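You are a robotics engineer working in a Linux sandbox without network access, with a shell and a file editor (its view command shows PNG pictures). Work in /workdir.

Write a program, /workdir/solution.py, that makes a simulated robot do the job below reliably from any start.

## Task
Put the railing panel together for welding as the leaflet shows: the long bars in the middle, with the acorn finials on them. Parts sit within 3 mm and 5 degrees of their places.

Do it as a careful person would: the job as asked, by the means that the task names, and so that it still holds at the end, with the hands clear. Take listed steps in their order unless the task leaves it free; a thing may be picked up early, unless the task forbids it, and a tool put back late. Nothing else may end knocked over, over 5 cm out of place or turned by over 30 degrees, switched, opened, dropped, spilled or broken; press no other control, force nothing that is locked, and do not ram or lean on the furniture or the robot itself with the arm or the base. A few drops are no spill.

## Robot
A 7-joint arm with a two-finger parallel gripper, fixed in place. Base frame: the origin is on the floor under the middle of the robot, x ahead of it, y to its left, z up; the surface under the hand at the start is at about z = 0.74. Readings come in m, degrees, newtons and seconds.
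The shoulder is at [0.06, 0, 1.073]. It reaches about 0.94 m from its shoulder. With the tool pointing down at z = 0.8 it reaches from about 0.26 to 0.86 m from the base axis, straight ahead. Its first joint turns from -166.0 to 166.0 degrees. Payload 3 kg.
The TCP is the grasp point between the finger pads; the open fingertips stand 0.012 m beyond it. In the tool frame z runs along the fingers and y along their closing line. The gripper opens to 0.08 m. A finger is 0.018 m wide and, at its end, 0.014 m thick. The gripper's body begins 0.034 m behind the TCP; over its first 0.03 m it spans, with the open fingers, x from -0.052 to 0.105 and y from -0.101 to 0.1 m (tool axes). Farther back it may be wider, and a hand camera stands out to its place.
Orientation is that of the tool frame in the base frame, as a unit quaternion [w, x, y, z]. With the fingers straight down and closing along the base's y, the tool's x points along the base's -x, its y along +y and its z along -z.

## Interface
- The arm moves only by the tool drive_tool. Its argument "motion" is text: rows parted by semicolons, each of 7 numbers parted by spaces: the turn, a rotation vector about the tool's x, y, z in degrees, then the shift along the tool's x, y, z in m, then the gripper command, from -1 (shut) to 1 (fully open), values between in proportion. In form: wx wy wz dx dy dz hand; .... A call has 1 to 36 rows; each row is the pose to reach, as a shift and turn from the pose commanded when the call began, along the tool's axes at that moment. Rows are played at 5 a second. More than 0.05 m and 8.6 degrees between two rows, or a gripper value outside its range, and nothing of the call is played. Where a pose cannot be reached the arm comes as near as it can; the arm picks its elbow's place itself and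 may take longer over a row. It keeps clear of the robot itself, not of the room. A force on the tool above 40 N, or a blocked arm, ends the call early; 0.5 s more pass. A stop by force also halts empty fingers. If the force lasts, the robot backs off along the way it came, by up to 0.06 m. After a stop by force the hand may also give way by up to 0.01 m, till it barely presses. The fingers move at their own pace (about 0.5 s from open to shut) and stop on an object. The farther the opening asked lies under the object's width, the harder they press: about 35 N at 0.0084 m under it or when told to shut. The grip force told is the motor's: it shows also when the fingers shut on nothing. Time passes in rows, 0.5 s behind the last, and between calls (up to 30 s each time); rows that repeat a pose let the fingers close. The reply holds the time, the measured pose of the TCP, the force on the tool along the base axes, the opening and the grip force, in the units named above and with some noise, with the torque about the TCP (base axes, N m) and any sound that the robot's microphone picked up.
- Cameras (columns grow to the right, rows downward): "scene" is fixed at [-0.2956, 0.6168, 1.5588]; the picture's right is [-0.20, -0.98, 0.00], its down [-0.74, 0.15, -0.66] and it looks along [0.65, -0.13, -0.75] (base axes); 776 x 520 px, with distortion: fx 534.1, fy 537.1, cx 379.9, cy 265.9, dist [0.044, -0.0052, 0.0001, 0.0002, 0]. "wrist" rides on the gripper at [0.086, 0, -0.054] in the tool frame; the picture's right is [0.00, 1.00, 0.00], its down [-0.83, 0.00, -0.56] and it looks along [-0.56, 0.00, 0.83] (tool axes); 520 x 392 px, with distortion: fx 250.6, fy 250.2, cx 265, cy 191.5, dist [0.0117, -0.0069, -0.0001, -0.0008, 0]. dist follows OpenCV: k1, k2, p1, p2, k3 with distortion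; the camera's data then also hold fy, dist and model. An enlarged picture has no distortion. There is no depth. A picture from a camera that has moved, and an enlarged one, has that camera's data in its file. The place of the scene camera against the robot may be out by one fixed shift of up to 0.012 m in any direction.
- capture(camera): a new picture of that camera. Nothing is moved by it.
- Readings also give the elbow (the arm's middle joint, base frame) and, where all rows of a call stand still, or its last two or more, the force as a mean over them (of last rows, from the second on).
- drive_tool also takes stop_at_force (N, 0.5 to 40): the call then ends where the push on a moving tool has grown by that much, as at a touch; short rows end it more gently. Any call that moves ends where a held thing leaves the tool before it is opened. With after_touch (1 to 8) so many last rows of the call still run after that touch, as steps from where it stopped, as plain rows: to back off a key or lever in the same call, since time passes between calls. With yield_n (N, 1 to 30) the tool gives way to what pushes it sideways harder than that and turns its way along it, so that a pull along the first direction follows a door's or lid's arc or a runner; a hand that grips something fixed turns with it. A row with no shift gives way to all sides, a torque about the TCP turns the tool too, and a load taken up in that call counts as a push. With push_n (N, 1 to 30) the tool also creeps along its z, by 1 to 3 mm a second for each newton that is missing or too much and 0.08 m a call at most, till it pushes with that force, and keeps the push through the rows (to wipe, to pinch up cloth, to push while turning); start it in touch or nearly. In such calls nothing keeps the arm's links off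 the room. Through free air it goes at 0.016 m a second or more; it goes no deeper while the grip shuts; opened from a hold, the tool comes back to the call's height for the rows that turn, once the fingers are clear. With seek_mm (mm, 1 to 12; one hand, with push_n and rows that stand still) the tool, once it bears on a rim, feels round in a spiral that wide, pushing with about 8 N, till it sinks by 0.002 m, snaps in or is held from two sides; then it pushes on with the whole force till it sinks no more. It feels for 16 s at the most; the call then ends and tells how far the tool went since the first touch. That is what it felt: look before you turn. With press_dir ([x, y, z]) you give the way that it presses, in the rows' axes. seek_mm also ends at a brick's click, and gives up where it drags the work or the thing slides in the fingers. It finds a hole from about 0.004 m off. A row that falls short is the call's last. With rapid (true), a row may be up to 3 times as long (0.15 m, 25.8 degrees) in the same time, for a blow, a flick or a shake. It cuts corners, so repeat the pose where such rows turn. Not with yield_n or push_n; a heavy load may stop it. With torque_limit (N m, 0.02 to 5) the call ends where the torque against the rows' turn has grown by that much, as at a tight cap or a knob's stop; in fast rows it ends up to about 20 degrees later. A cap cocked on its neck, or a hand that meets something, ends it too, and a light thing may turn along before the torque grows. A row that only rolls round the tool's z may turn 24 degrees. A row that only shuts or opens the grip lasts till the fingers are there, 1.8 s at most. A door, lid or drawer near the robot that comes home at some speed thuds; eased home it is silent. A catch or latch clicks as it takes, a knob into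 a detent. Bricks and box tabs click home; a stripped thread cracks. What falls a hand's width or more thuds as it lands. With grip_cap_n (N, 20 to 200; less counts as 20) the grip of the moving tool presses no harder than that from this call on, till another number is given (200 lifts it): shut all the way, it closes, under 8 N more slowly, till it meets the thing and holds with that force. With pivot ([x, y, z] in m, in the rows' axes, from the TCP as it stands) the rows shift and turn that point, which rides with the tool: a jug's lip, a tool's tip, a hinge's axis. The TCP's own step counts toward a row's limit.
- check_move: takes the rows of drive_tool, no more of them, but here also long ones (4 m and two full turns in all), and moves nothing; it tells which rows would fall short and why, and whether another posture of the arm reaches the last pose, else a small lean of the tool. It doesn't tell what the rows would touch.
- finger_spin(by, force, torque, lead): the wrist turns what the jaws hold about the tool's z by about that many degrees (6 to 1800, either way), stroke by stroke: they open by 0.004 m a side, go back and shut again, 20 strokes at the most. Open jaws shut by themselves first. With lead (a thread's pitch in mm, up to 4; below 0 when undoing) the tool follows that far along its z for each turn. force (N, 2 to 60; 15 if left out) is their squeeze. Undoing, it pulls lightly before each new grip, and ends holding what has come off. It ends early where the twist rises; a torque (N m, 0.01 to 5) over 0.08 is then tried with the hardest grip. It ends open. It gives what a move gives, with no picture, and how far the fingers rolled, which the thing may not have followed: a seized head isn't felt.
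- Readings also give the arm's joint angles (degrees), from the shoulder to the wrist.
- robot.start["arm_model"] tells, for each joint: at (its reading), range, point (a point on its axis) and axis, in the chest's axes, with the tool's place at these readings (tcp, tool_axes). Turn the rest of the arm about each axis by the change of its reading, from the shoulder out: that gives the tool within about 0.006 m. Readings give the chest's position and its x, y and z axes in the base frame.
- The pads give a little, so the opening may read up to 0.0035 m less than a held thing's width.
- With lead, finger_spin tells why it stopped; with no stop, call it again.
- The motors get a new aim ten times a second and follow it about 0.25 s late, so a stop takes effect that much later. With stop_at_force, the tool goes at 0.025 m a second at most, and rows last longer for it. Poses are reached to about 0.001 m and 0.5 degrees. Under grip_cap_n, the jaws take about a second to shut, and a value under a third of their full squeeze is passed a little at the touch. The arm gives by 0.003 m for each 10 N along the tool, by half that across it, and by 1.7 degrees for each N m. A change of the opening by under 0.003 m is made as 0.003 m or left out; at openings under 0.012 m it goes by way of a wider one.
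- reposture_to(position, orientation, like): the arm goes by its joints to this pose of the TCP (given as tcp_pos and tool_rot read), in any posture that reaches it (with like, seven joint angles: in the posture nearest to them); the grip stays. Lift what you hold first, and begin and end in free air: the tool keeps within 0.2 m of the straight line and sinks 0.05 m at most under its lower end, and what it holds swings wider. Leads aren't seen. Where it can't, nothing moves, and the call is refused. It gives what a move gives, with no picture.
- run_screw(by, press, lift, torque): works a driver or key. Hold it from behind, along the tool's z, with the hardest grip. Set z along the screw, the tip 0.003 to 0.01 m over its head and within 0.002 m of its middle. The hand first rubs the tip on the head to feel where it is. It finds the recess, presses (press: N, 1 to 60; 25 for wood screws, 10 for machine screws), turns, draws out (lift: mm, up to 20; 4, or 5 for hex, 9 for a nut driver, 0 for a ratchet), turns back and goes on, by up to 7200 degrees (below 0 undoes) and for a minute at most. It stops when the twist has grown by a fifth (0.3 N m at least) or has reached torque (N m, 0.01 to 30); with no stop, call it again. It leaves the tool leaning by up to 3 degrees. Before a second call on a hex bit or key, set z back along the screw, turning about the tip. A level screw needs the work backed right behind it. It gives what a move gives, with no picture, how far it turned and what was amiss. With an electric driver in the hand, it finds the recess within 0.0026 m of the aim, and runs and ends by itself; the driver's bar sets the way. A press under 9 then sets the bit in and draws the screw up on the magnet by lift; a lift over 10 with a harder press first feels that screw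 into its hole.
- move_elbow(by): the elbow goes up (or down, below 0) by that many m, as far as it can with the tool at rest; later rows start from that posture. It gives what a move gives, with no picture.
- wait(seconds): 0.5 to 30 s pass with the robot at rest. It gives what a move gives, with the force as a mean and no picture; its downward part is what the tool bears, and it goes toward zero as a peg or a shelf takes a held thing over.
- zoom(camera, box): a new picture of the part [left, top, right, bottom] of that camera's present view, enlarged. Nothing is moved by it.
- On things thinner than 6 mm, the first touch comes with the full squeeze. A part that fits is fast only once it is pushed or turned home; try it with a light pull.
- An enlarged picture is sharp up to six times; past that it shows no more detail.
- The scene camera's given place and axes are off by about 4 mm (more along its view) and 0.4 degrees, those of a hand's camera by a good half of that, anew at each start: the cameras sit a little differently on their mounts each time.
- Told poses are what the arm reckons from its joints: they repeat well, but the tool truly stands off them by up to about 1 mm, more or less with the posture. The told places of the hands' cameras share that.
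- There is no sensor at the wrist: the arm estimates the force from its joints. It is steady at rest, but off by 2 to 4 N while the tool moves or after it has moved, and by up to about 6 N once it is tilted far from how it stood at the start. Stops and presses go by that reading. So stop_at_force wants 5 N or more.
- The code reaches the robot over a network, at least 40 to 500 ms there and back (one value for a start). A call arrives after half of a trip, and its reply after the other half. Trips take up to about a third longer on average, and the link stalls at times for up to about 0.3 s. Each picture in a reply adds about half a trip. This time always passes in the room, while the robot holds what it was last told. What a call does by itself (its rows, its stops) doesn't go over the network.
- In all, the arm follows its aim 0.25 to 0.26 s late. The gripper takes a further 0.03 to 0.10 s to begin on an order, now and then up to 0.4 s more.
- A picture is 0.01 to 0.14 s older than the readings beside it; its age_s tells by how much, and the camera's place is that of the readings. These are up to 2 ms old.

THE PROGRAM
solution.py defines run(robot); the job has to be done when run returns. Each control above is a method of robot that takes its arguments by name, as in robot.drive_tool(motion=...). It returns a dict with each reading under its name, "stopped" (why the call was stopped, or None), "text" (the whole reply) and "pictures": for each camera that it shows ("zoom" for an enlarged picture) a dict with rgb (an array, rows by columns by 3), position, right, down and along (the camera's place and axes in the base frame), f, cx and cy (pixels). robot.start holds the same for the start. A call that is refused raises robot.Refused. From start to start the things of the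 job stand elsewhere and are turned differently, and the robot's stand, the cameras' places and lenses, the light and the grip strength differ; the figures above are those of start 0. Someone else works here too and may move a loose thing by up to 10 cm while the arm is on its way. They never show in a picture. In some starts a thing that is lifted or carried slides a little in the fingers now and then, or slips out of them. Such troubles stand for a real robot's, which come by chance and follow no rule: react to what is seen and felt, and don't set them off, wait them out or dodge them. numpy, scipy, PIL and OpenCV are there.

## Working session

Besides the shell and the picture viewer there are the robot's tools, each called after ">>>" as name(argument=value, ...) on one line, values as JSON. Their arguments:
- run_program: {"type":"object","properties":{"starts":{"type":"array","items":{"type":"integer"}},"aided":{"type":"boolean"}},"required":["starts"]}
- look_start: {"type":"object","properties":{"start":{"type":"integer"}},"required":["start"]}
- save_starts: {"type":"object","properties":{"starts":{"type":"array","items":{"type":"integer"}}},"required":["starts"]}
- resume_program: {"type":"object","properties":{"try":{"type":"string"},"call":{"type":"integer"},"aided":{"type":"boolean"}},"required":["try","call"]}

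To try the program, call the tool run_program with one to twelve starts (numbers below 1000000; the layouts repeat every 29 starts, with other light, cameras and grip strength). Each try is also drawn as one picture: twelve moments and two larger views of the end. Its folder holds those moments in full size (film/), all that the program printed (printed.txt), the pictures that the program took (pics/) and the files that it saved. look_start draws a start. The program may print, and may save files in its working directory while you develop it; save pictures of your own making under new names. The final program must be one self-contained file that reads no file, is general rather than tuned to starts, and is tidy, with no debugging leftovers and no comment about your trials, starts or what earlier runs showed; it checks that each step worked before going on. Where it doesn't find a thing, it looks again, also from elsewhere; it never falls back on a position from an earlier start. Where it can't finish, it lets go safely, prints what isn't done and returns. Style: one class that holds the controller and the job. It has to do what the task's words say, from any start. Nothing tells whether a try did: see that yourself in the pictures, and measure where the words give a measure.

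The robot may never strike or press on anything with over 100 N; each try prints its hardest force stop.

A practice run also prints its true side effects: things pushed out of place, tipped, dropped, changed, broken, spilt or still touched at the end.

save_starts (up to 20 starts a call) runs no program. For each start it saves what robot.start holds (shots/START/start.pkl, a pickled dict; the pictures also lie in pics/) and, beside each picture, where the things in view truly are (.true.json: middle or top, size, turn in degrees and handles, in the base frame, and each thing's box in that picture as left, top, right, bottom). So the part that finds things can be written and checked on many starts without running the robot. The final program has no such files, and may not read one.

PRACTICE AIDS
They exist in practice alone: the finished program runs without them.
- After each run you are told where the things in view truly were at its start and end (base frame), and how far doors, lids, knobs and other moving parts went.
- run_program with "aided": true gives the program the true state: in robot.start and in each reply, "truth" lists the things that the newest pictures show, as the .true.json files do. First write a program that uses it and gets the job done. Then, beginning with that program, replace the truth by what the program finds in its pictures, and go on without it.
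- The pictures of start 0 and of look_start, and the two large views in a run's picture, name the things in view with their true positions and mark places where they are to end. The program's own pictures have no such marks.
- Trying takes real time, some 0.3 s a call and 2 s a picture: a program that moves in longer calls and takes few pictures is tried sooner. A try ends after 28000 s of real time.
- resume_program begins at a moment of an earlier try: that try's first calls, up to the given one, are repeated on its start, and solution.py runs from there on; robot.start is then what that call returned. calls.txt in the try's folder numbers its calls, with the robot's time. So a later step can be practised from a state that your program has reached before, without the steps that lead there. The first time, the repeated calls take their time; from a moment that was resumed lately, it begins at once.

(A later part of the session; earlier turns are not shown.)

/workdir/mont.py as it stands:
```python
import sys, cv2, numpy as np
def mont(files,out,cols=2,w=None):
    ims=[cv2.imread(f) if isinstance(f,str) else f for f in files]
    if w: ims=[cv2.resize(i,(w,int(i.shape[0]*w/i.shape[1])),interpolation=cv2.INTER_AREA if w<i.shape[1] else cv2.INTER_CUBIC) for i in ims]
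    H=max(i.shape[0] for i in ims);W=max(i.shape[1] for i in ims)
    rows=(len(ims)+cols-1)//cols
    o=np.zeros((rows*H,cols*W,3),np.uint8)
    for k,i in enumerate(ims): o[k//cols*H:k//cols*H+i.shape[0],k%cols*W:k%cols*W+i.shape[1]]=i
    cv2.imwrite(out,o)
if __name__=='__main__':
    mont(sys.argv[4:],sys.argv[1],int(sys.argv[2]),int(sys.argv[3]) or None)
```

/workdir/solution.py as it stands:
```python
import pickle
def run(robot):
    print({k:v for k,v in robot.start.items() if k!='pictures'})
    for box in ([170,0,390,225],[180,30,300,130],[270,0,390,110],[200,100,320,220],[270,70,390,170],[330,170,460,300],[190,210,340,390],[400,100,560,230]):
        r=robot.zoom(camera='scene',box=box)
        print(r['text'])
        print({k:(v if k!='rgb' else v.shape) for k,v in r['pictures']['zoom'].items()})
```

View /workdir/v/a.png

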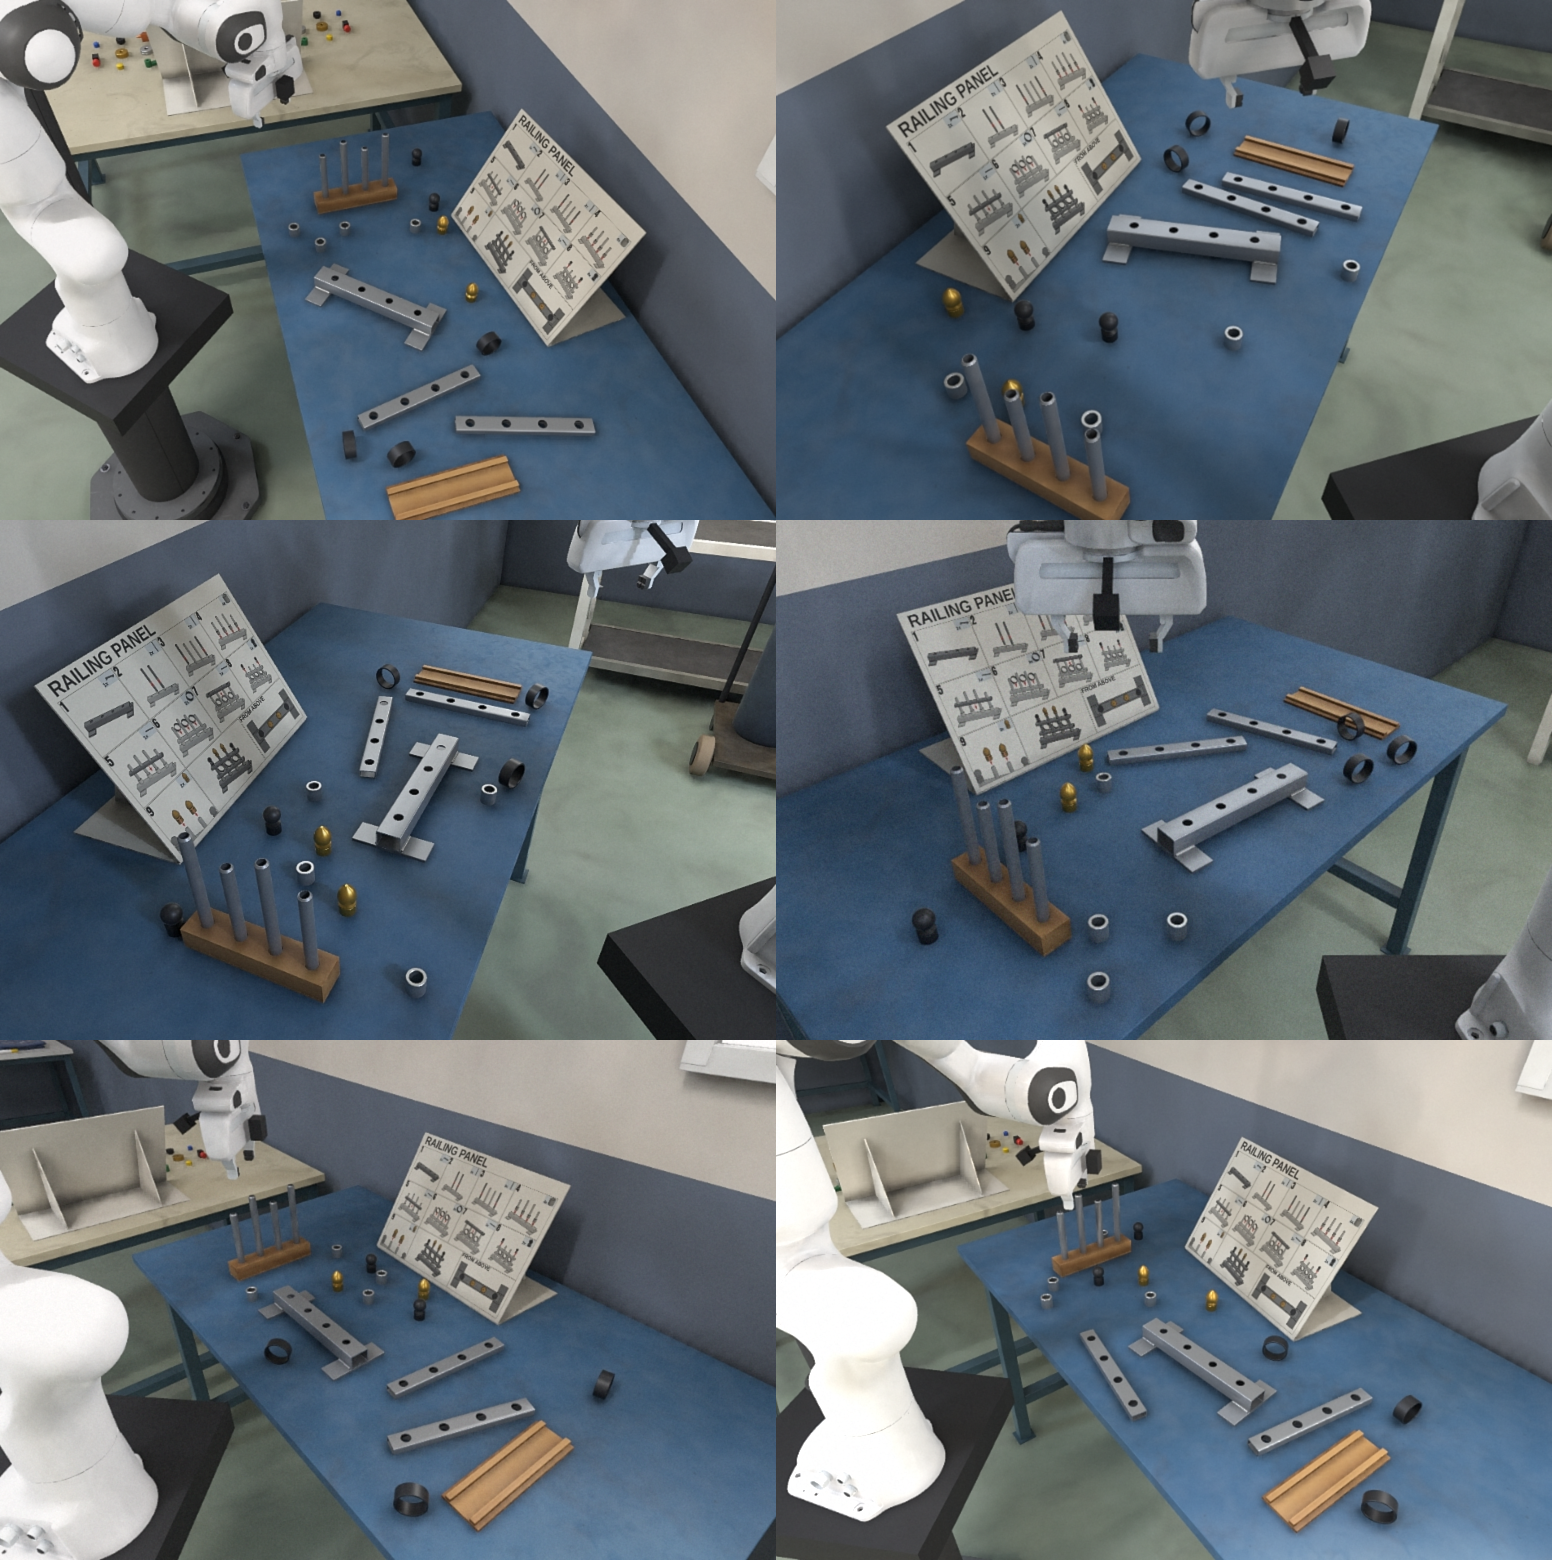

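View /workdir/v/b.png

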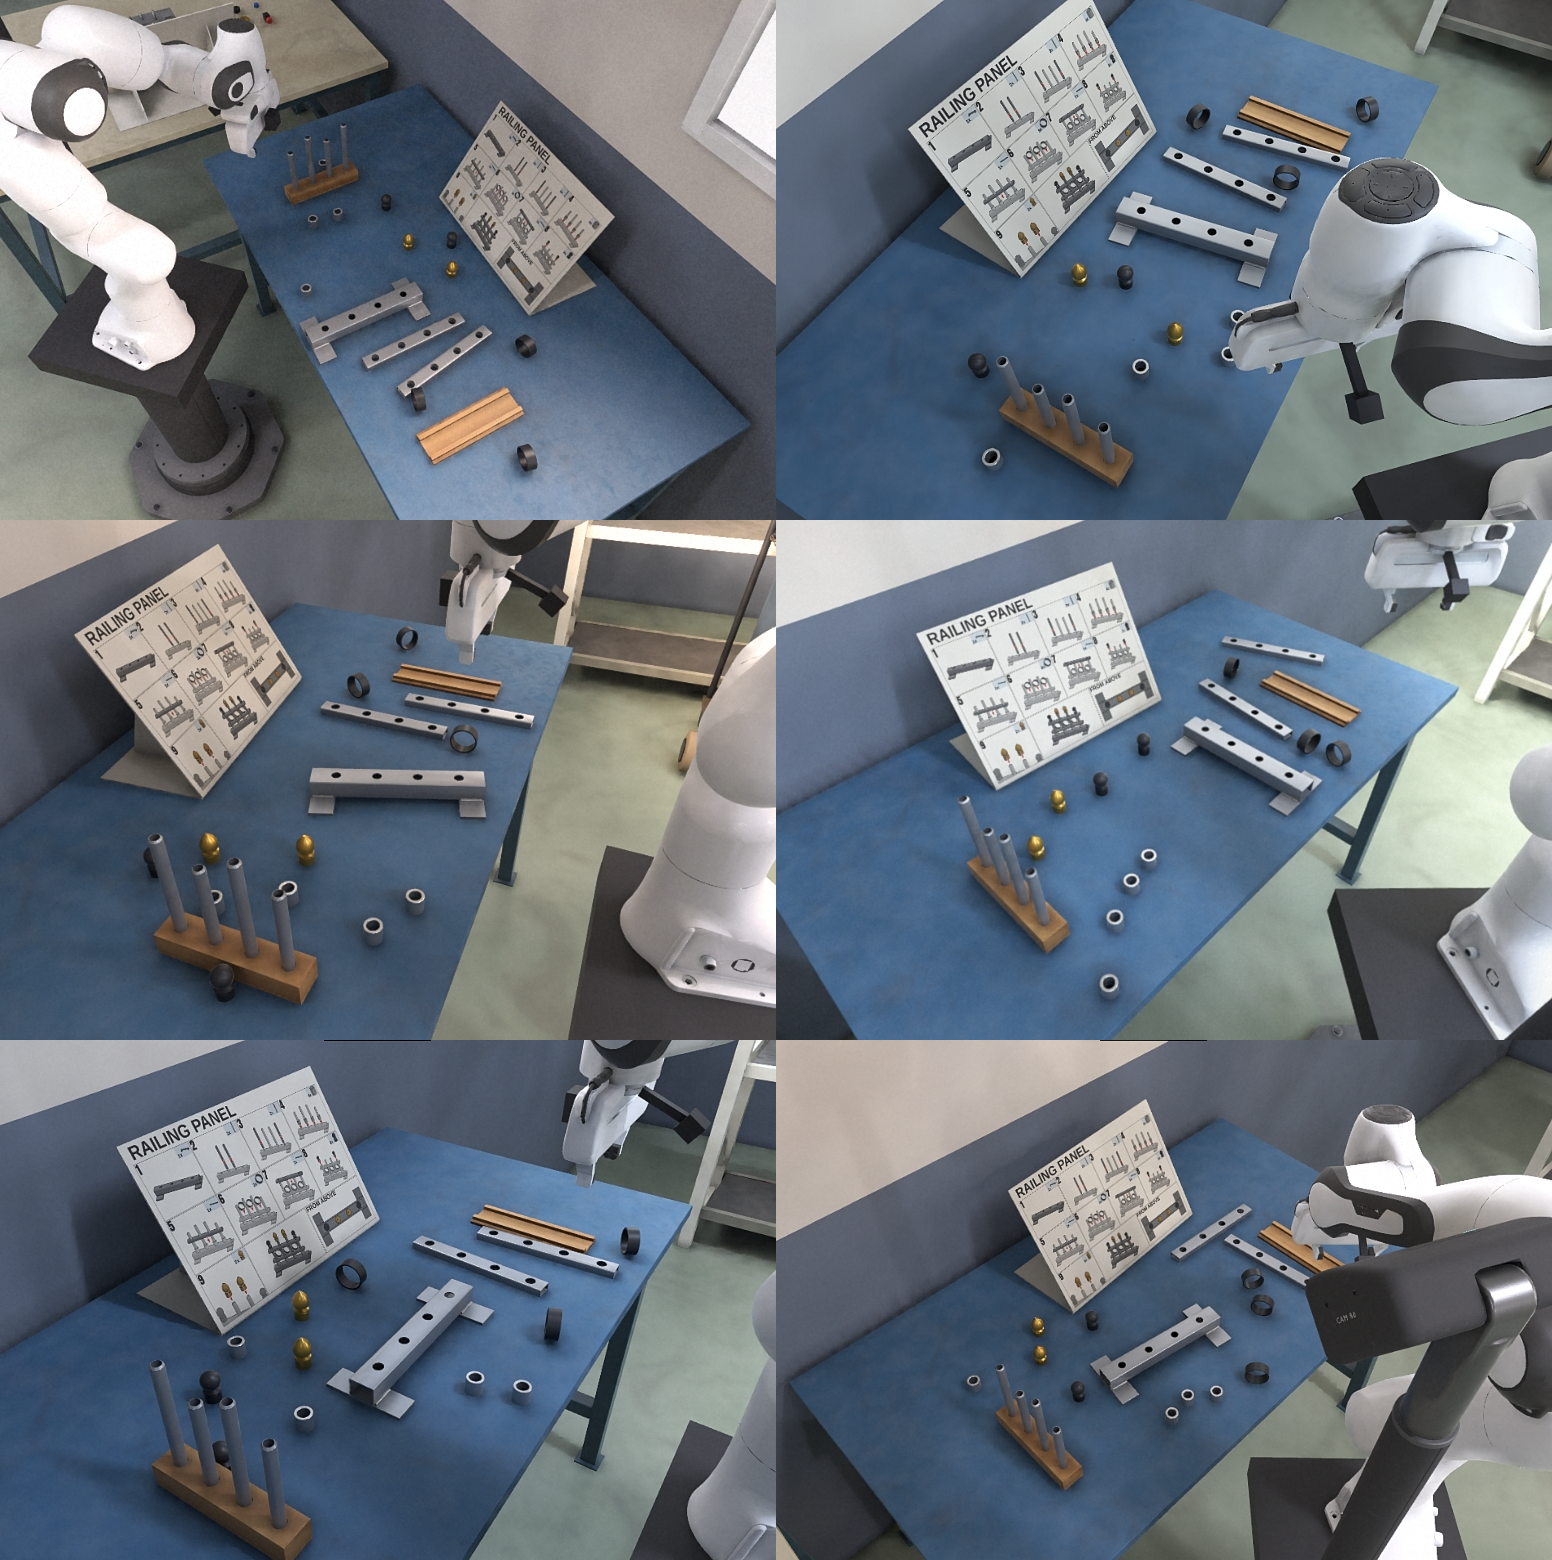

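```bash
cd /workdir; cat > lib0.py <<'E'
import numpy as np, time, pickle
from scipy.spatial.transform import Rotation as Rot
def rot_of(r):
    w,x,y,z=r['tool_rot']; return Rot.from_quat([x,y,z,w]).as_matrix()
def down(yaw,tilt=0):
    # tool x points along heading yaw
    c,s=np.cos(np.radians(yaw)),np.sin(np.radians(yaw))
    R=np.array([[c,s,0],[s,-c,0],[0,0,-1.]])
    return R@Rot.from_euler('y',tilt,degrees=True).as_matrix()
class B:
    def __init__(s,robot):
        s.robot=robot; s.r=robot.start; s.g=1.0; s.log=[]
    @property
    def p(s): return np.array(s.r['tcp_pos'])
    @property
    def R(s): return rot_of(s.r)
    def go(s,p,R=None,step=0.04,hold=0,g=None,**k):
        if g is not None: s.g=g
        R=s.R if R is None else R
        d=s.R.T@(np.array(p)-s.p); w=Rot.from_matrix(s.R.T@R).as_rotvec(degrees=True)
        n=int(max(1,np.ceil(np.linalg.norm(d)/step),np.ceil(np.linalg.norm(w)/8)))
        rows=[list(w*i/n)+list(d*i/n)+[s.g] for i in range(1,n+1)]
        rows+=[rows[-1]]*hold
        t=time.time()
        s.r=s.robot.drive_tool(motion=';'.join(' '.join('%.5f'%v for v in r) for r in rows),**k)
        print('go',np.round(p,4),'err mm',np.round((s.p-p)*1e3,1),'deg',np.round(Rot.from_matrix(s.R@R.T).as_rotvec(degrees=True),2),'F',s.r['ft_force'],'w',s.r['width'],s.r['stopped'],'q',s.r['joint angles'],'t',s.r['time_s'],list(s.r.get('pictures',{})),round(time.time()-t,1))
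        return s.r
    def zoomat(s,cam,P,half,name=''):
        c=s.cam(cam); d=np.array(P)-c['position']; z=d@c['along']
        u=c['cx']+c['f']*(d@c['right'])/z; v=c['cy']+c['f']*(d@c['down'])/z; h=half*c['f']/z
        H,W=c['rgb'].shape[:2]
        box=[int(max(0,u-h*W/H)),int(max(0,v-h)),int(min(W,u+h*W/H)),int(min(H,v+h))]
        r=s.robot.zoom(camera=cam,box=box)
        s.log.append(dict(name=name,pic=r['pictures']['zoom'],r={k:v for k,v in s.r.items() if k!='pictures'},box=box))
        print('zoom',len(s.log),name,box,r['text'],r['pictures']['zoom']['rgb'].shape,r['pictures']['zoom']['f'])
    def cam(s,cam):
        c=dict(s.robot.start['pictures'][cam])
        if cam=='wrist':
            p0=np.array(s.robot.start['tcp_pos']);R0=rot_of(s.robot.start);M=s.R@R0.T
            c['position']=s.p+M@(c['position']-p0)
            for k in('right','down','along'): c[k]=M@c[k]
        return c
E
cat lib0.py > solution.py; cat >> solution.py <<'E'
def run(robot):
    b=B(robot)
    b.zoomat('scene',b.p+[0,0,0.06],0.13,'hand')
    c=np.array([0.476,0.409,0.776])
    r=b.go([0.476,0.409,0.95],down(180)); print(r['text']); print(r.keys())
    b.zoomat('scene',b.p+[0,0,0.06],0.11,'hand')
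    r=robot.capture(camera='wrist'); print(r['text'],r.keys())
    for yaw in (180,234,144,90):
        b.go([0.476,0.409,0.95],down(yaw),hold=1)
        b.zoomat('scene',b.p+[0,0,0.06],0.11,'hand')
        b.zoomat('wrist',c,0.11,'base')
    b.go([0.476,0.409,0.84],down(234),hold=1)
    b.zoomat('wrist',c+0.033*np.array([np.cos(np.radians(144)),np.sin(np.radians(144)),0]),0.02,'hole')
    b.go([0.476,0.409,1.0],down(234),hold=1)
    b.go([0.233,0.665,0.97],down(200),hold=1)
    b.zoomat('wrist',[0.233,0.665,0.924],0.02,'bartop')
    b.zoomat('wrist',[0.233,0.665,0.78],0.03,'barfoot')
    b.go([0.216,0.534,0.97],down(200),hold=1)
    b.zoomat('wrist',[0.216,0.534,0.76],0.03,'sleeve')
    b.go([0.647,0.234,0.97],down(200),hold=1)
    b.zoomat('wrist',[0.647,0.234,0.76],0.05,'ring')
    b.go([0.70,0.191,0.85],down(135),hold=1)
    b.zoomat('wrist',[0.70,0.191,0.755],0.04,'rail')
    b.go([0.70,0.191,0.85],down(135),hold=1,g=-0.4)
    b.zoomat('wrist',b.p,0.03,'fingers')
    r=robot.check_move(motion='0 0 0 0.3 0 0 1; 0 0 0 -0.3 0 0 1'); print(r)
    pickle.dump(b.log,open('log.pkl','wb'))
E
```

```text
(no output)
```

>>> run_program(starts=[0])

```text
start 0: the program ran to its end; ended at 37 s after 31 calls; force stops 0; side effects: none; picture: runs/003_start0/film.png
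truly, at the start (base frame, m): railing base middle [0.476, 0.409, 0.758], turned 144.0 degrees; short round bar middle [0.198, 0.629, 0.82], turned -45.0 degrees; spacer sleeve middle [0.432, 0.716, 0.752], turned -168.0 degrees; ball finial middle [0.484, 0.634, 0.763], turned 21.0 degrees; long round bar middle [0.304, 0.735, 0.834], turned -45.0 degrees; spacer sleeve middle [0.277, 0.551, 0.752], turned 169.0 degrees; acorn finial middle [0.276, 0.792, 0.764], turned 149.0 degrees; long round bar middle [0.233, 0.665, 0.834], turned -45.0 degrees; spacer sleeve middle [0.073, 0.576, 0.752], turned 3.0 degrees; acorn finial middle [0.517, 0.681, 0.764], turned -102.0 degrees; short round bar middle [0.269, 0.7, 0.82], turned -45.0 degrees; spacer sleeve middle [0.216, 0.534, 0.752], turned -44.0 degrees; ball finial middle [0.342, 0.63, 0.763], turned -150.0 degrees; drilled rail middle [0.748, 0.39, 0.747], turned 143.0 degrees; drilled rail middle [0.7, 0.191, 0.747], turned 45.0 degrees; tube ring middle [0.647, 0.234, 0.764], turned -82.0 degrees
truly, at the end (base frame, m): railing base middle [0.476, 0.409, 0.758], turned 144.0 degrees; short round bar middle [0.198, 0.629, 0.82], turned -45.0 degrees; spacer sleeve middle [0.432, 0.716, 0.752], turned -168.0 degrees; ball finial middle [0.484, 0.634, 0.763], turned 21.0 degrees; long round bar middle [0.304, 0.735, 0.834], turned -45.0 degrees; spacer sleeve middle [0.277, 0.551, 0.752], turned 169.0 degrees; acorn finial middle [0.276, 0.792, 0.764], turned 149.0 degrees; long round bar middle [0.233, 0.665, 0.834], turned -45.0 degrees; spacer sleeve middle [0.073, 0.576, 0.752], turned 3.0 degrees; acorn finial middle [0.517, 0.681, 0.764], turned -102.0 degrees; short round bar middle [0.269, 0.7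, 0.82], turned -45.0 degrees; spacer sleeve middle [0.216, 0.534, 0.752], turned -44.0 degrees; ball finial middle [0.342, 0.63, 0.763], turned -150.0 degrees; drilled rail middle [0.748, 0.39, 0.747], turned 143.0 degrees; drilled rail middle [0.7, 0.191, 0.747], turned 45.0 degrees; tube ring middle [0.647, 0.234, 0.764], turned -82.0 degrees
0.2  0.3] deg [ 0.16 -0.    0.  ] F [1.0, 0.5, 1.0] w 0.08 None q [93.9, 22.7, -52.0, 117.8, 23.4, 50.2, 118.6] t 13.8 [] 1.5
zoom 9 hand [313, 68, 500, 193] 4.16 times; it has an f, cx and cy of its own (519, 776, 3) 2222.1
zoom 10 base [111, 15, 419, 247] 1.69 times; it has an f, cx and cy of its own (392, 520, 3) 423.6
go [0.476 0.409 0.84 ] err mm [-0.1 -0.6  0.2] deg [-0.21  0.15  0.1 ] F [-0.2, 0.7, 2.2] w 0.08 None q [63.6, 27.7, -18.9, 119.7, 15.2, 35.0, -19.9] t 19.2 [] 2.5
zoom 11 hole [277, 166, 367, 234] 5.75 times; it has an f, cx and cy of its own (392, 520, 3) 1441.6
go [0.476 0.409 1.   ] err mm [ 0.2 -0.3 -0.6] deg [ 0.05 -0.1   0.1 ] F [-0.4, 0.1, 0.1] w 0.08 None q [65.5, 11.0, -21.8, 116.4, 5.0, 53.4, -13.0] t 21.2 [] 1.0
go [0.233 0.665 0.97 ] err mm [-0.5  0.7  0.5] deg [-0.11 -0.02  0.15] F [0.9, -0.3, 0.4] w 0.08 None q [89.1, 30.8, -16.5, 91.3, 9.6, 59.4, 49.8] t 24.7 [] 2.0
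zoom 12 bartop [213, 181, 314, 257] 5.15 times; it has an f, cx and cy of its own (392, 520, 3) 1289.4
zoom 13 barfoot [225, 95, 304, 155] 6.53 times; it has an f, cx and cy of its own (392, 520, 3) 1636.7
go [0.216 0.534 0.97 ] err mm [-0.3 -0.5 -0.5] deg [ 0.13 -0.09 -0.42] F [1.3, 2.1, 0.4] w 0.08 None q [91.0, 8.8, -17.6, 123.9, 3.5, 47.6, 51.7] t 27.0 [] 1.2
zoom 14 sleeve [227, 90, 302, 147] 6.88 times; it has an f, cx and cy of its own (392, 520, 3) 1724.8
go [0.647 0.234 0.97 ] err mm [ 1.1  1.8 -0.7] deg [-0.04  0.23  0.39] F [0.3, -0.4, 0.0] w 0.08 None q [54.7, 25.2, -36.6, 105.3, 17.9, 55.7, -10.0] t 31.2 [] 2.4
zoom 15 ring [201, 70, 326, 165] 4.13 times; it has an f, cx and cy of its own (392, 520, 3) 1034.0
go [0.7   0.191 0.85 ] err mm [ 0.3 -0.1  0.6] deg [ 0.36 -0.03 -0.39] F [-0.1, 1.0, 1.2] w 0.08 None q [50.9, 45.3, -39.9, 97.8, 36.7, 50.5, 40.5] t 34.3 [] 2.3
zoom 16 rail [187, 114, 341, 230] 3.37 times; it has an f, cx and cy of its own (392, 520, 3) 845.2
go [0.7   0.191 0.85 ] err mm [ 0.   0.5 -0.7] deg [-0.21  0.09  0.08] F [-0.9, 1.0, 2.5] w 0.0241 None q [51.0, 45.6, -40.0, 97.6, 36.2, 50.6, 40.6] t 36.5 [] 1.1
zoom 17 fingers [158, 219, 373, 381] 2.42 times; it has an f, cx and cy of its own (392, 520, 3) 607.3
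{'stopped': None, 'text': 'would fall short: row 2 (row 2: the arm is stretched; short by 0.064 m and 0.0 degrees; no clear posture reaches the last pose from here)', 'would fall short': 'row 2 (row 2: the arm is stretched; short by 0.064 m and 0.0 degrees; no clear posture reaches the last pose from here)', 'pictures': {}}
```

```bash
cd /workdir; d=$(ls -d runs/* | tail -1); echo $d; cat $d/printed.txt; ls $d $d/pics
```

```text
runs/003_start0
zoom 1 hand [364, 17, 619, 187] 3.07 times; it has an f, cx and cy of its own (519, 776, 3) 1640.2
go [0.476 0.409 0.95 ] err mm [ 0.  -0.5 -0.8] deg [-0.11  0.11  0.  ] F [0.2, 0.4, 0.4] w 0.08 None q [43.2, 14.4, 1.3, 118.7, -0.4, 47.0, 44.7] t 2.1 [] 1.2
time_s: 2.1
tcp_pos: [0.476, 0.4085, 0.9492]
tool_rot: [-0.001, 0.0, 1.0, -0.001]
ft_force: [0.2, 0.4, 0.4]
torque: [-0.08, 0.19, -0.08]
width: 0.08
finger_force: 0.0
joint angles: [43.2, 14.4, 1.3, 118.7, -0.4, 47.0, 44.7]
elbow: [0.174, 0.1102, 1.358]
joints allow a turn about the tool's z of: [80.0, -260.0]
chest position: [0.0001, -0.0001, 1.073]
chest axes: [[1.0, 0.0, 0.0], [0.0, 1.0, 0.0], [0.0, 0.0, 1.0]]
dict_keys(['stopped', 'text', 'time_s', 'tcp_pos', 'tool_rot', 'ft_force', 'torque', 'width', 'finger_force', 'joint angles', 'elbow', "joints allow a turn about the tool's z of", 'chest position', 'chest axes', 'pictures'])
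zoom 2 hand [313, 69, 500, 194] 4.16 times; it has an f, cx and cy of its own (519, 776, 3) 2222.1
taken dict_keys(['stopped', 'text', 'taken', 'pictures'])
go [0.476 0.409 0.95 ] err mm [0.2 0.5 0.9] deg [0. 0. 0.] F [-0.8, 0.4, 0.2] w 0.08 None q [43.3, 14.4, 1.3, 118.5, -0.4, 47.1, 44.8] t 3.9 [] 0.7
zoom 3 hand [313, 68, 499, 193] 4.18 times; it has an f, cx and cy of its own (519, 776, 3) 2233.8
zoom 4 base [110, 14, 418, 246] 1.69 times; it has an f, cx and cy of its own (392, 520, 3) 423.6
go [0.476 0.409 0.95 ] err mm [-0.4  0.1 -0.1] deg [0. 0. 0.] F [0.8, 1.6, 0.4] w 0.08 None q [36.9, 14.5, 7.9, 118.6, -2.7, 47.1, -7.6] t 6.8 [] 1.3
zoom 5 hand [313, 68, 500, 194] 4.16 times; it has an f, cx and cy of its own (519, 776, 3) 2222.1
zoom 6 base [110, 14, 419, 247] 1.68 times; it has an f, cx and cy of its own (392, 520, 3) 421.9
go [0.476 0.409 0.95 ] err mm [-0.1 -0.2 -0.2] deg [ 0.07 -0.14 -0.11] F [-0.1, 0.4, 0.8] w 0.08 None q [45.7, 14.3, -1.2, 118.7, 0.3, 46.9, 80.4] t 10.8 [] 2.0
zoom 7 hand [313, 68, 500, 193] 4.16 times; it has an f, cx and cy of its own (519, 776, 3) 2222.1
zoom 8 base [110, 14, 419, 247] 1.68 times; it has an f, cx and cy of its own (392, 520, 3) 421.9
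go [0.476 0.409 0.95 ] err mm [-0.1  0.2  0.3] deg [ 0.16 -0.    0.  ] F [1.0, 0.5, 1.0] w 0.08 None q [93.9, 22.7, -52.0, 117.8, 23.4, 50.2, 118.6] t 13.8 [] 1.5
zoom 9 hand [313, 68, 500, 193] 4.16 times; it has an f, cx and cy of its own (519, 776, 3) 2222.1
zoom 10 base [111, 15, 419, 247] 1.69 times; it has an f, cx and cy of its own (392, 520, 3) 423.6
go [0.476 0.409 0.84 ] err mm [-0.1 -0.6  0.2] deg [-0.21  0.15  0.1 ] F [-0.2, 0.7, 2.2] w 0.08 None q [63.6, 27.7, -18.9, 119.7, 15.2, 35.0, -19.9] t 19.2 [] 2.5
zoom 11 hole [277, 166, 367, 234] 5.75 times; it has an f, cx and cy of its own (392, 520, 3) 1441.6
go [0.476 0.409 1.   ] err mm [ 0.2 -0.3 -0.6] deg [ 0.05 -0.1   0.1 ] F [-0.4, 0.1, 0.1] w 0.08 None q [65.5, 11.0, -21.8, 116.4, 5.0, 53.4, -13.0] t 21.2 [] 1.0
go [0.233 0.665 0.97 ] err mm [-0.5  0.7  0.5] deg [-0.11 -0.02  0.15] F [0.9, -0.3, 0.4] w 0.08 None q [89.1, 30.8, -16.5, 91.3, 9.6, 59.4, 49.8] t 24.7 [] 2.0
zoom 12 bartop [213, 181, 314, 257] 5.15 times; it has an f, cx and cy of its own (392, 520, 3) 1289.4
zoom 13 barfoot [225, 95, 304, 155] 6.53 times; it has an f, cx and cy of its own (392, 520, 3) 1636.7
go [0.216 0.534 0.97 ] err mm [-0.3 -0.5 -0.5] deg [ 0.13 -0.09 -0.42] F [1.3, 2.1, 0.4] w 0.08 None q [91.0, 8.8, -17.6, 123.9, 3.5, 47.6, 51.7] t 27.0 [] 1.2
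zoom 14 sleeve [227, 90, 302, 147] 6.88 times; it has an f, cx and cy of its own (392, 520, 3) 1724.8
go [0.647 0.234 0.97 ] err mm [ 1.1  1.8 -0.7] deg [-0.04  0.23  0.39] F [0.3, -0.4, 0.0] w 0.08 None q [54.7, 25.2, -36.6, 105.3, 17.9, 55.7, -10.0] t 31.2 [] 2.4
zoom 15 ring [201, 70, 326, 165] 4.13 times; it has an f, cx and cy of its own (392, 520, 3) 1034.0
go [0.7   0.191 0.85 ] err mm [ 0.3 -0.1  0.6] deg [ 0.36 -0.03 -0.39] F [-0.1, 1.0, 1.2] w 0.08 None q [50.9, 45.3, -39.9, 97.8, 36.7, 50.5, 40.5] t 34.3 [] 2.3
zoom 16 rail [187, 114, 341, 230] 3.37 times; it has an f, cx and cy of its own (392, 520, 3) 845.2
go [0.7   0.191 0.85 ] err mm [ 0.   0.5 -0.7] deg [-0.21  0.09  0.08] F [-0.9, 1.0, 2.5] w 0.0241 None q [51.0, 45.6, -40.0, 97.6, 36.2, 50.6, 40.6] t 36.5 [] 1.1
zoom 17 fingers [158, 219, 373, 381] 2.42 times; it has an f, cx and cy of its own (392, 520, 3) 607.3
{'stopped': None, 'text': 'would fall short: row 2 (row 2: the arm is stretched; short by 0.064 m and 0.0 degrees; no clear posture reaches the last pose from here)', 'would fall short': 'row 2 (row 2: the arm is stretched; short by 0.064 m and 0.0 degrees; no clear posture reaches the last pose from here)', 'pictures': {}}
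runs/003_start0:
calls.txt
film
film.png
log.pkl
pics
printed.txt
solution.py

runs/003_start0/pics:
000_scene.json
000_scene.png
000_wrist.json
000_wrist.png
001_zoom.json
001_zoom.png
003_zoom.json
003_zoom.png
004_wrist.json
004_wrist.png
006_zoom.json
006_zoom.png
007_zoom.json
007_zoom.png
010_zoom.json
010_zoom.png
011_zoom.json
011_zoom.png
013_zoom.json
013_zoom.png
014_zoom.json
014_zoom.png
017_zoom.json
017_zoom.png
018_zoom.json
018_zoom.png
021_zoom.json
021_zoom.png
025_zoom.json
025_zoom.png
026_zoom.json
026_zoom.png
028_zoom.json
028_zoom.png
031_zoom.json
031_zoom.png
033_zoom.json
033_zoom.png
036_zoom.json
036_zoom.png
```

```bash
cd /workdir; p=runs/003_start0/pics; python3 mont.py v/a.png 2 0 $p/{003,010,013,017}_zoom.png; python3 mont.py v/b.png 3 0 $p/{007,011,021,025,026,028,031,033,036}_zoom.png
```

```text
(no output)
```

View /workdir/v/a.png

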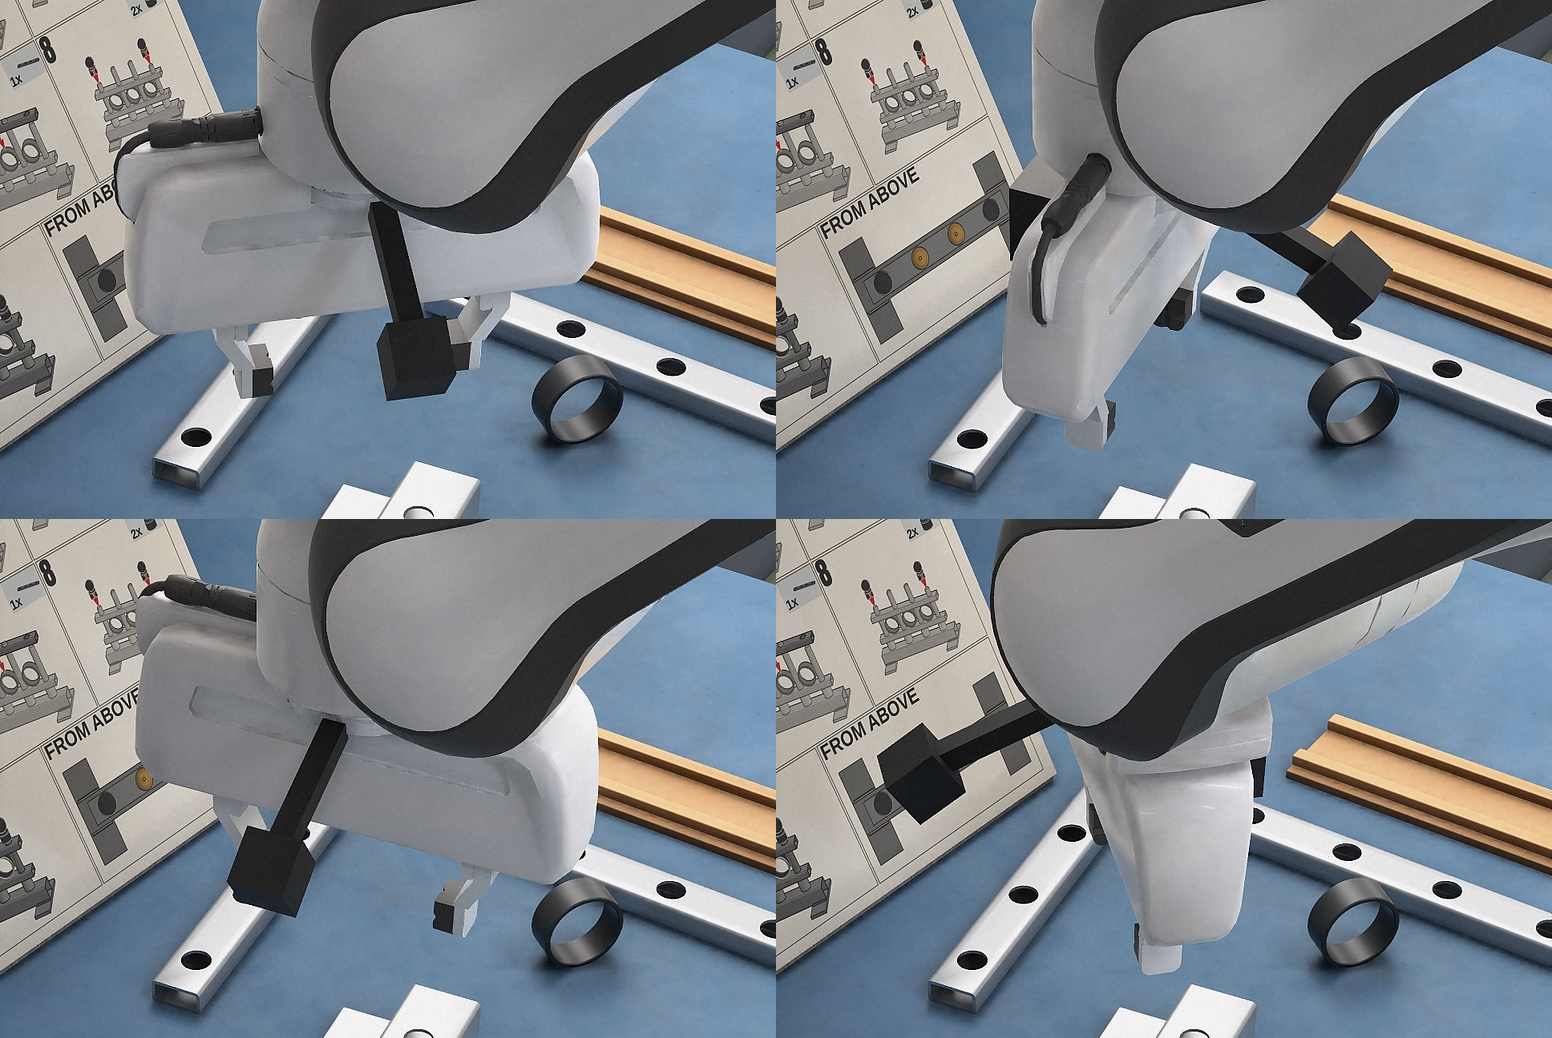

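View /workdir/v/b.png

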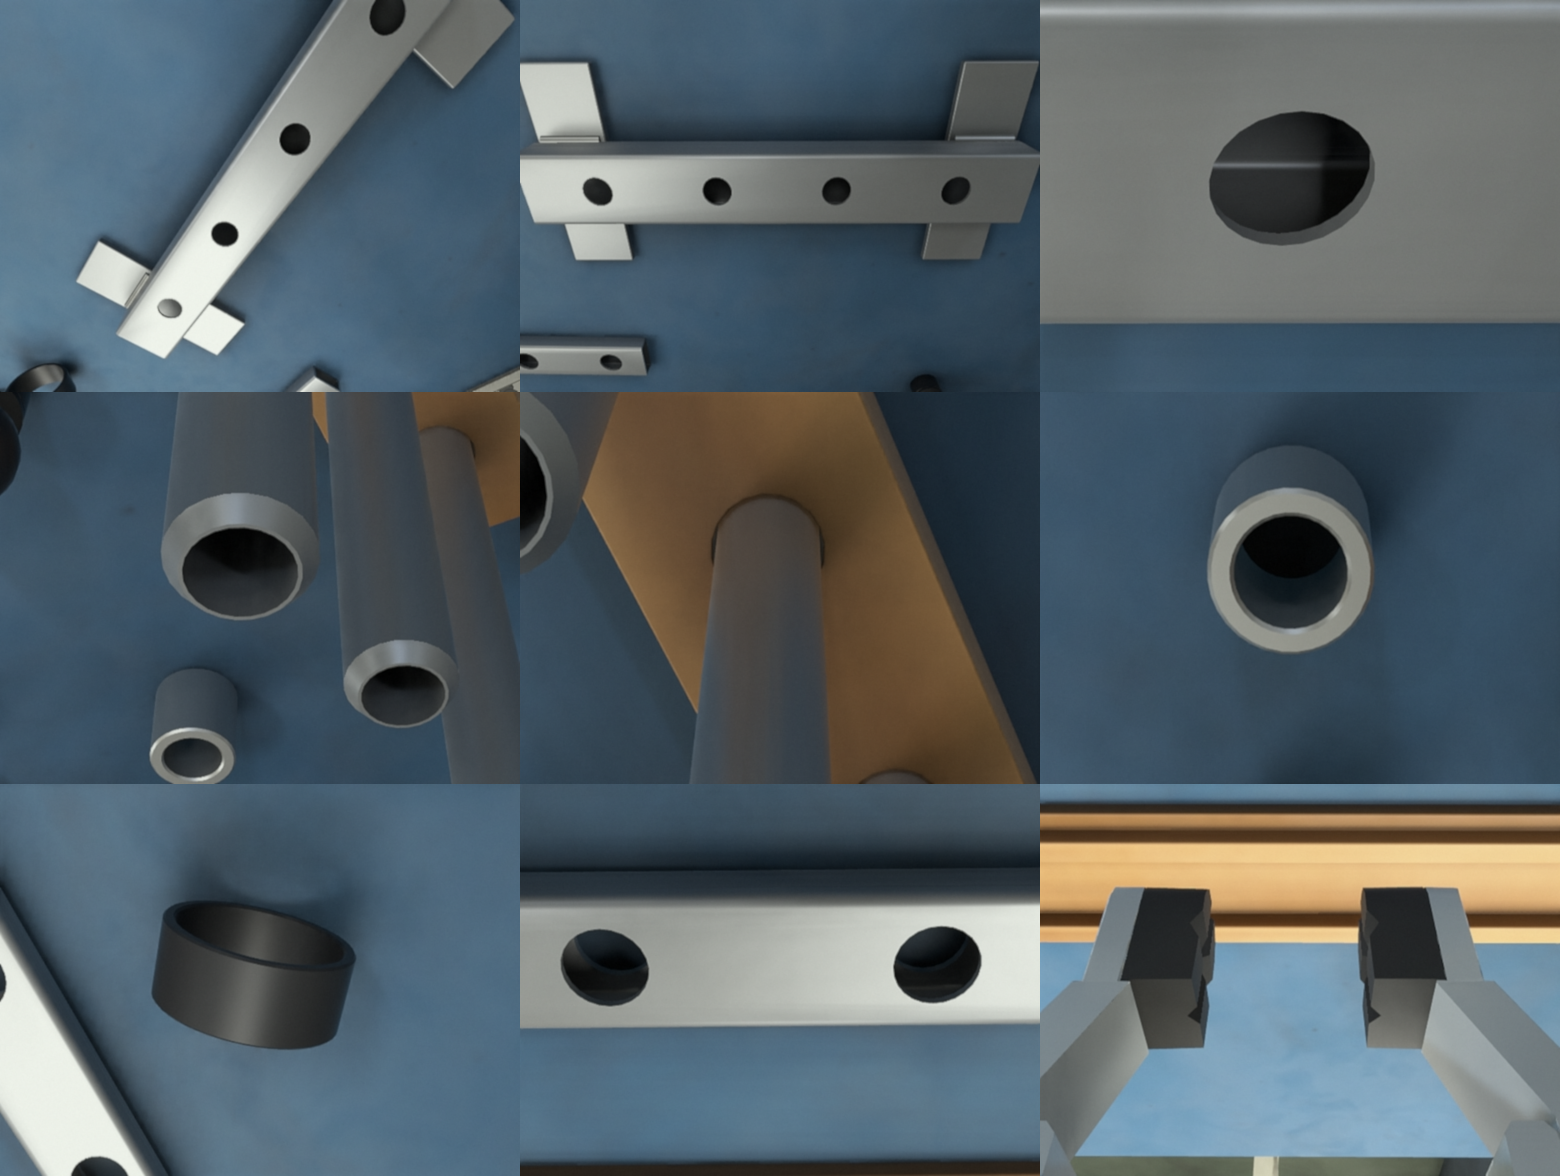

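```bash
cd /workdir; cat > meas.py <<'E'
import pickle,numpy as np,cv2
L=pickle.load(open('runs/003_start0/log.pkl','rb'))
def onp(c,uv,z):
    uv=np.atleast_2d(np.array(uv,float))
    d=c['along']+((uv[:,:1]-c['cx'])/c['f'])*c['right']+((uv[:,1:]-c['cy'])/c['f'])*c['down']
    return c['position']+d*((z-c['position'][2])/d[:,2:])
for i,z,th in ((3,.776,70),(5,.776,70),(7,.776,70),(9,.776,70),(15,.755,110)):
    c=L[i]['pic']; g=cv2.cvtColor(c['rgb'],cv2.COLOR_RGB2GRAY)
    cs,_=cv2.findContours((g<th).astype(np.uint8),cv2.RETR_LIST,cv2.CHAIN_APPROX_NONE)
    out=[]
    for k in cs:
        if len(k)<30: continue
        P=onp(c,k[:,0],z)[:,:2]; (x,y),(a,b),_=cv2.fitEllipse((P*1000).astype(np.float32))
        if 13<a and b<22: out.append((x,y,a,b))
    out.sort(); print(i,np.round(out,2).tolist(),np.round(np.linalg.norm(np.diff(np.array(out)[:,:2],axis=0),axis=1),2))
c=L[10]['pic']; print('hole',np.linalg.norm(np.diff(onp(c,[[169,185],[334,170]],.776),axis=0)), np.linalg.norm(np.diff(onp(c,[[260,10],[260,322]],.776),axis=0)))
c=L[13]['pic']; print('sleeve',np.linalg.norm(np.diff(onp(c,[[167,180],[333,180]],.765),axis=0)), np.linalg.norm(np.diff(onp(c,[[194,180],[308,180]],.765),axis=0)))
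c=L[11]['pic']; print('bar',np.linalg.norm(np.diff(onp(c,[[161,160],[320,160]],.922),axis=0)), np.linalg.norm(np.diff(onp(c,[[181,180],[304,180]],.924),axis=0)))
c=L[12]['pic']; print('rack',np.linalg.norm(np.diff(onp(c,[[191,155],[305,155]],.775),axis=0)), np.linalg.norm(np.diff(onp(c,[[196,155],[301,155]],.775),axis=0)))
for l in L[3:12:2]: print(l['box'],l['pic']['cx'],l['pic']['cy'],l['pic']['position'],l['pic']['along'],l['r']['tcp_pos'],l['r']['tool_rot'],l['pic']['age_s'])
E
python3 meas.py; cat runs/003_start0/pics/021_zoom.json
```

```text
3 [[392.13, 465.52, 13.65, 15.89], [445.37, 426.45, 14.99, 15.09], [499.22, 387.26, 13.96, 14.48]] [66.03 66.6 ]
5 [[394.82, 463.56, 15.63, 15.96], [448.72, 424.45, 15.41, 15.69], [502.58, 385.4, 14.83, 15.11], [556.57, 346.41, 14.4, 14.82], [649.44, 437.31, 13.55, 14.61]] [ 66.59  66.53  66.59 129.95]
7 [[444.47, 429.09, 15.01, 15.2], [498.45, 389.93, 14.32, 14.35]] [66.69]
9 [[392.39, 471.21, 15.06, 15.39], [446.34, 432.13, 14.75, 14.98], [500.29, 393.02, 14.52, 14.71]] [66.61 66.64]
15 [[672.71, 167.47, 17.43, 17.44], [720.0, 214.95, 17.14, 17.3]] [67.02]
hole 0.01649188842559063 0.038568778636649245
sleeve 0.025027474188739098 0.017187580486760744
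bar 0.01623498389721264 0.012453754310829408
rack 0.01757040604518179 0.016183246743086434
[110, 14, 418, 246] 261.2 299.2 [0.3906 0.4091 1.0051] [ 5.615e-01  1.000e-04 -8.275e-01] [0.4762, 0.4095, 0.9509] [0.0, 0.0, 1.0, 0.0] 0.027
[110, 14, 419, 247] 260.3 297.9 [0.4254 0.3394 1.0043] [ 0.3298  0.4537 -0.828 ] [0.4756, 0.4091, 0.9499] [0.0, -0.454, 0.891, 0.0] 0.053
[110, 14, 419, 247] 260.3 297.9 [0.4064 0.4589 1.004 ] [ 0.4553 -0.3306 -0.8267] [0.4759, 0.4088, 0.9498] [0.001, 0.31, 0.951, 0.001] 0.026
[111, 15, 419, 247] 259.5 297.5 [0.4758 0.4941 1.0046] [-2.000e-04 -5.620e-01 -8.272e-01] [0.4759, 0.4092, 0.9503] [-0.001, 0.707, 0.707, 0.001] 0.038
[213, 181, 314, 257] 267.4 54.0 [0.1521 0.6358 1.0248] [ 0.5286  0.1911 -0.8271] [0.2325, 0.6657, 0.9705] [0.0, -0.175, 0.985, -0.001] 0.029
{"position": [0.4256, 0.339, 0.8945], "right": [-0.8092, 0.5876, 0.001], "down": [0.4874, 0.6701, 0.5598], "along": [0.3284, 0.4534, -0.8286], "f": 1441.6, "cx": -67.8, "cy": 146.7, "age_s": 0.033}
```

```bash
cd /workdir; python3 - <<'E'
import json,pickle,numpy as np
for s in range(15):
    st=pickle.load(open(f'shots/{s}/start.pkl','rb'))
    T={}
    for c in ('scene','wrist'):
        for t in json.load(open(f'shots/{s}/pics/000_{c}.true.json'))['things']:
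            T[tuple(t['centre'])]=t
    b=[t for t in T.values() if t['name']=='railing base'][0]
    bc=np.array(b['centre'][:2]);a=np.radians(b['yaw']);u=np.array([np.cos(a),np.sin(a)])
    out=[]
    for t in sorted(T.values(),key=lambda t:t['name']):
        p=np.array(t['centre'][:2]);rho=np.hypot(p[0]-.06,p[1]);d=p-bc
        db=min(np.linalg.norm(d-u*k*.0665) for k in(-1.5,-.5,.5,1.5))
        out.append('%s%d'%(t['name'].split()[0][:2],rho*1000)+('(%d)'%(db*1000) if db<.14 and t is not b else ''))
    print(s,len(T),' '.join(out))
print({t['name'] for t in T.values()})
E
cat > ov.py <<'E'
import pickle,numpy as np,cv2,itertools
from lib0 import *
from mont import mont
L=pickle.load(open('runs/003_start0/log.pkl','rb'))
BX=[((-.02,.02),(-.101,.101),(-.07,-.034)),((-.032,.032),(-.104,.104),(-.125,-.07)),((-.052,-.03),(-.025,.025),(-.11,-.055)),((.07,.11),(-.016,.016),(-.085,-.042)),((-.009,.009),(.04,.054),(-.009,.012)),((-.009,.009),(-.054,-.04),(-.009,.012))]
ims=[]
for i in (4,8):
    c=L[i]['pic'];r=L[i]['r'];R=rot_of(r);p=np.array(r['tcp_pos']);im=cv2.resize(c['rgb'][:,:,::-1],None,fx=1.3,fy=1.3)
    for b in BX:
        C=np.array(list(itertools.product(*b)));d=C@R.T+p-c['position'];z=d@c['along']
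        uv=np.c_[c['cx']+c['f']*(d@c['right'])/z,c['cy']+c['f']*(d@c['down'])/z]*1.3
        for m in range(8):
            for k in(1,2,4):
                if not m&k: cv2.line(im,tuple(uv[m].astype(int)),tuple(uv[m|k].astype(int)),(0,255,0),1,cv2.LINE_AA)
    ims.append(im[:,200:900])
mont(ims,'v/a.png',2)
E
python3 ov.py
```

```text
0 16 ac820 ac820 ba762 ba690 dr790 dr667 lo774 lo687 ra583 sh643 sh730 sp806 sp592 sp576 sp556 tu631
1 16 ac729(136) ac747 ba773 ba853 dr610 dr805 lo708 lo618 ra523 sh575 sh662 sp551 sp694 sp475(126) sp457 tu519
2 16 ac644 ac803 ba692 ba569 dr609(120) dr606 lo642 lo550 ra582 sh507 sh596 sp409 sp727 sp533 sp398 tu763
3 16 ac643(117) ac583 ba732 ba802 dr716 dr673 lo753 lo662 ra553 sh618 sh708 sp651 sp497 sp708 sp457(105) tu453(128)
4 16 ac748 ac687 ba692 ba718 dr680 dr665 lo708 lo618 ra480 sh575 sh662 sp680 sp488 sp417 sp510 tu537
5 16 ac711 ac628(122) ba735 ba648 dr585 dr538 lo742 lo665 ra477 sh629 sh703 sp531(101) sp706 sp623 sp765 tu368(106)
6 16 ac677 ac640 ba811 ba584 dr387(132) dr686(133) lo730 lo643 ra542 sh602 sh687 sp590 sp763 sp521 sp459 tu849
7 16 ac685 ac617 ba640 ba720 dr568(109) dr639 lo642 lo550 ra459 sh507 sh596 sp336(131) sp633 sp521 sp458 tu596
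8 16 ac561 ac753 ba684(133) ba825 dr717 dr728 lo735 lo642 ra651 sh596 sh688 sp470 sp762 sp586 sp489(139) tu772
9 16 ac642 ac507 ba572 ba707 dr624 dr571 lo629 lo539 ra454 sh495 sh583 sp605 sp509 sp339 sp391 tu878
10 16 ac734 ac723 ba681(126) ba684 dr644(139) dr822 lo783 lo703 ra512 sh665 sh742 sp569 sp550 sp536 sp564 tu422(129)
11 16 ac662 ac592(116) ba609 ba673 dr578 dr578 lo650 lo564 ra478 sh523 sh607 sp691 sp535(121) sp303 sp361(114) tu571
12 16 ac707 ac755 ba594(100) ba672 dr748 dr610 lo687 lo602 ra514 sh563 sh643 sp405 sp797 sp360 sp399(127) tu484
13 16 ac690 ac547 ba662 ba500 dr597 dr567 lo626 lo541 ra416 sh502 sh583 sp373 sp288 sp294 sp528 tu744
14 16 ac427 ac573 ba517 ba582(117) dr667 dr473(128) lo633 lo553 ra406 sh516 sh593 sp378 sp507 sp446 sp426 tu638
{'tube ring', 'acorn finial', 'short round bar', 'ball finial', 'long round bar', 'drilled rail', 'spacer sleeve', 'railing base'}
```

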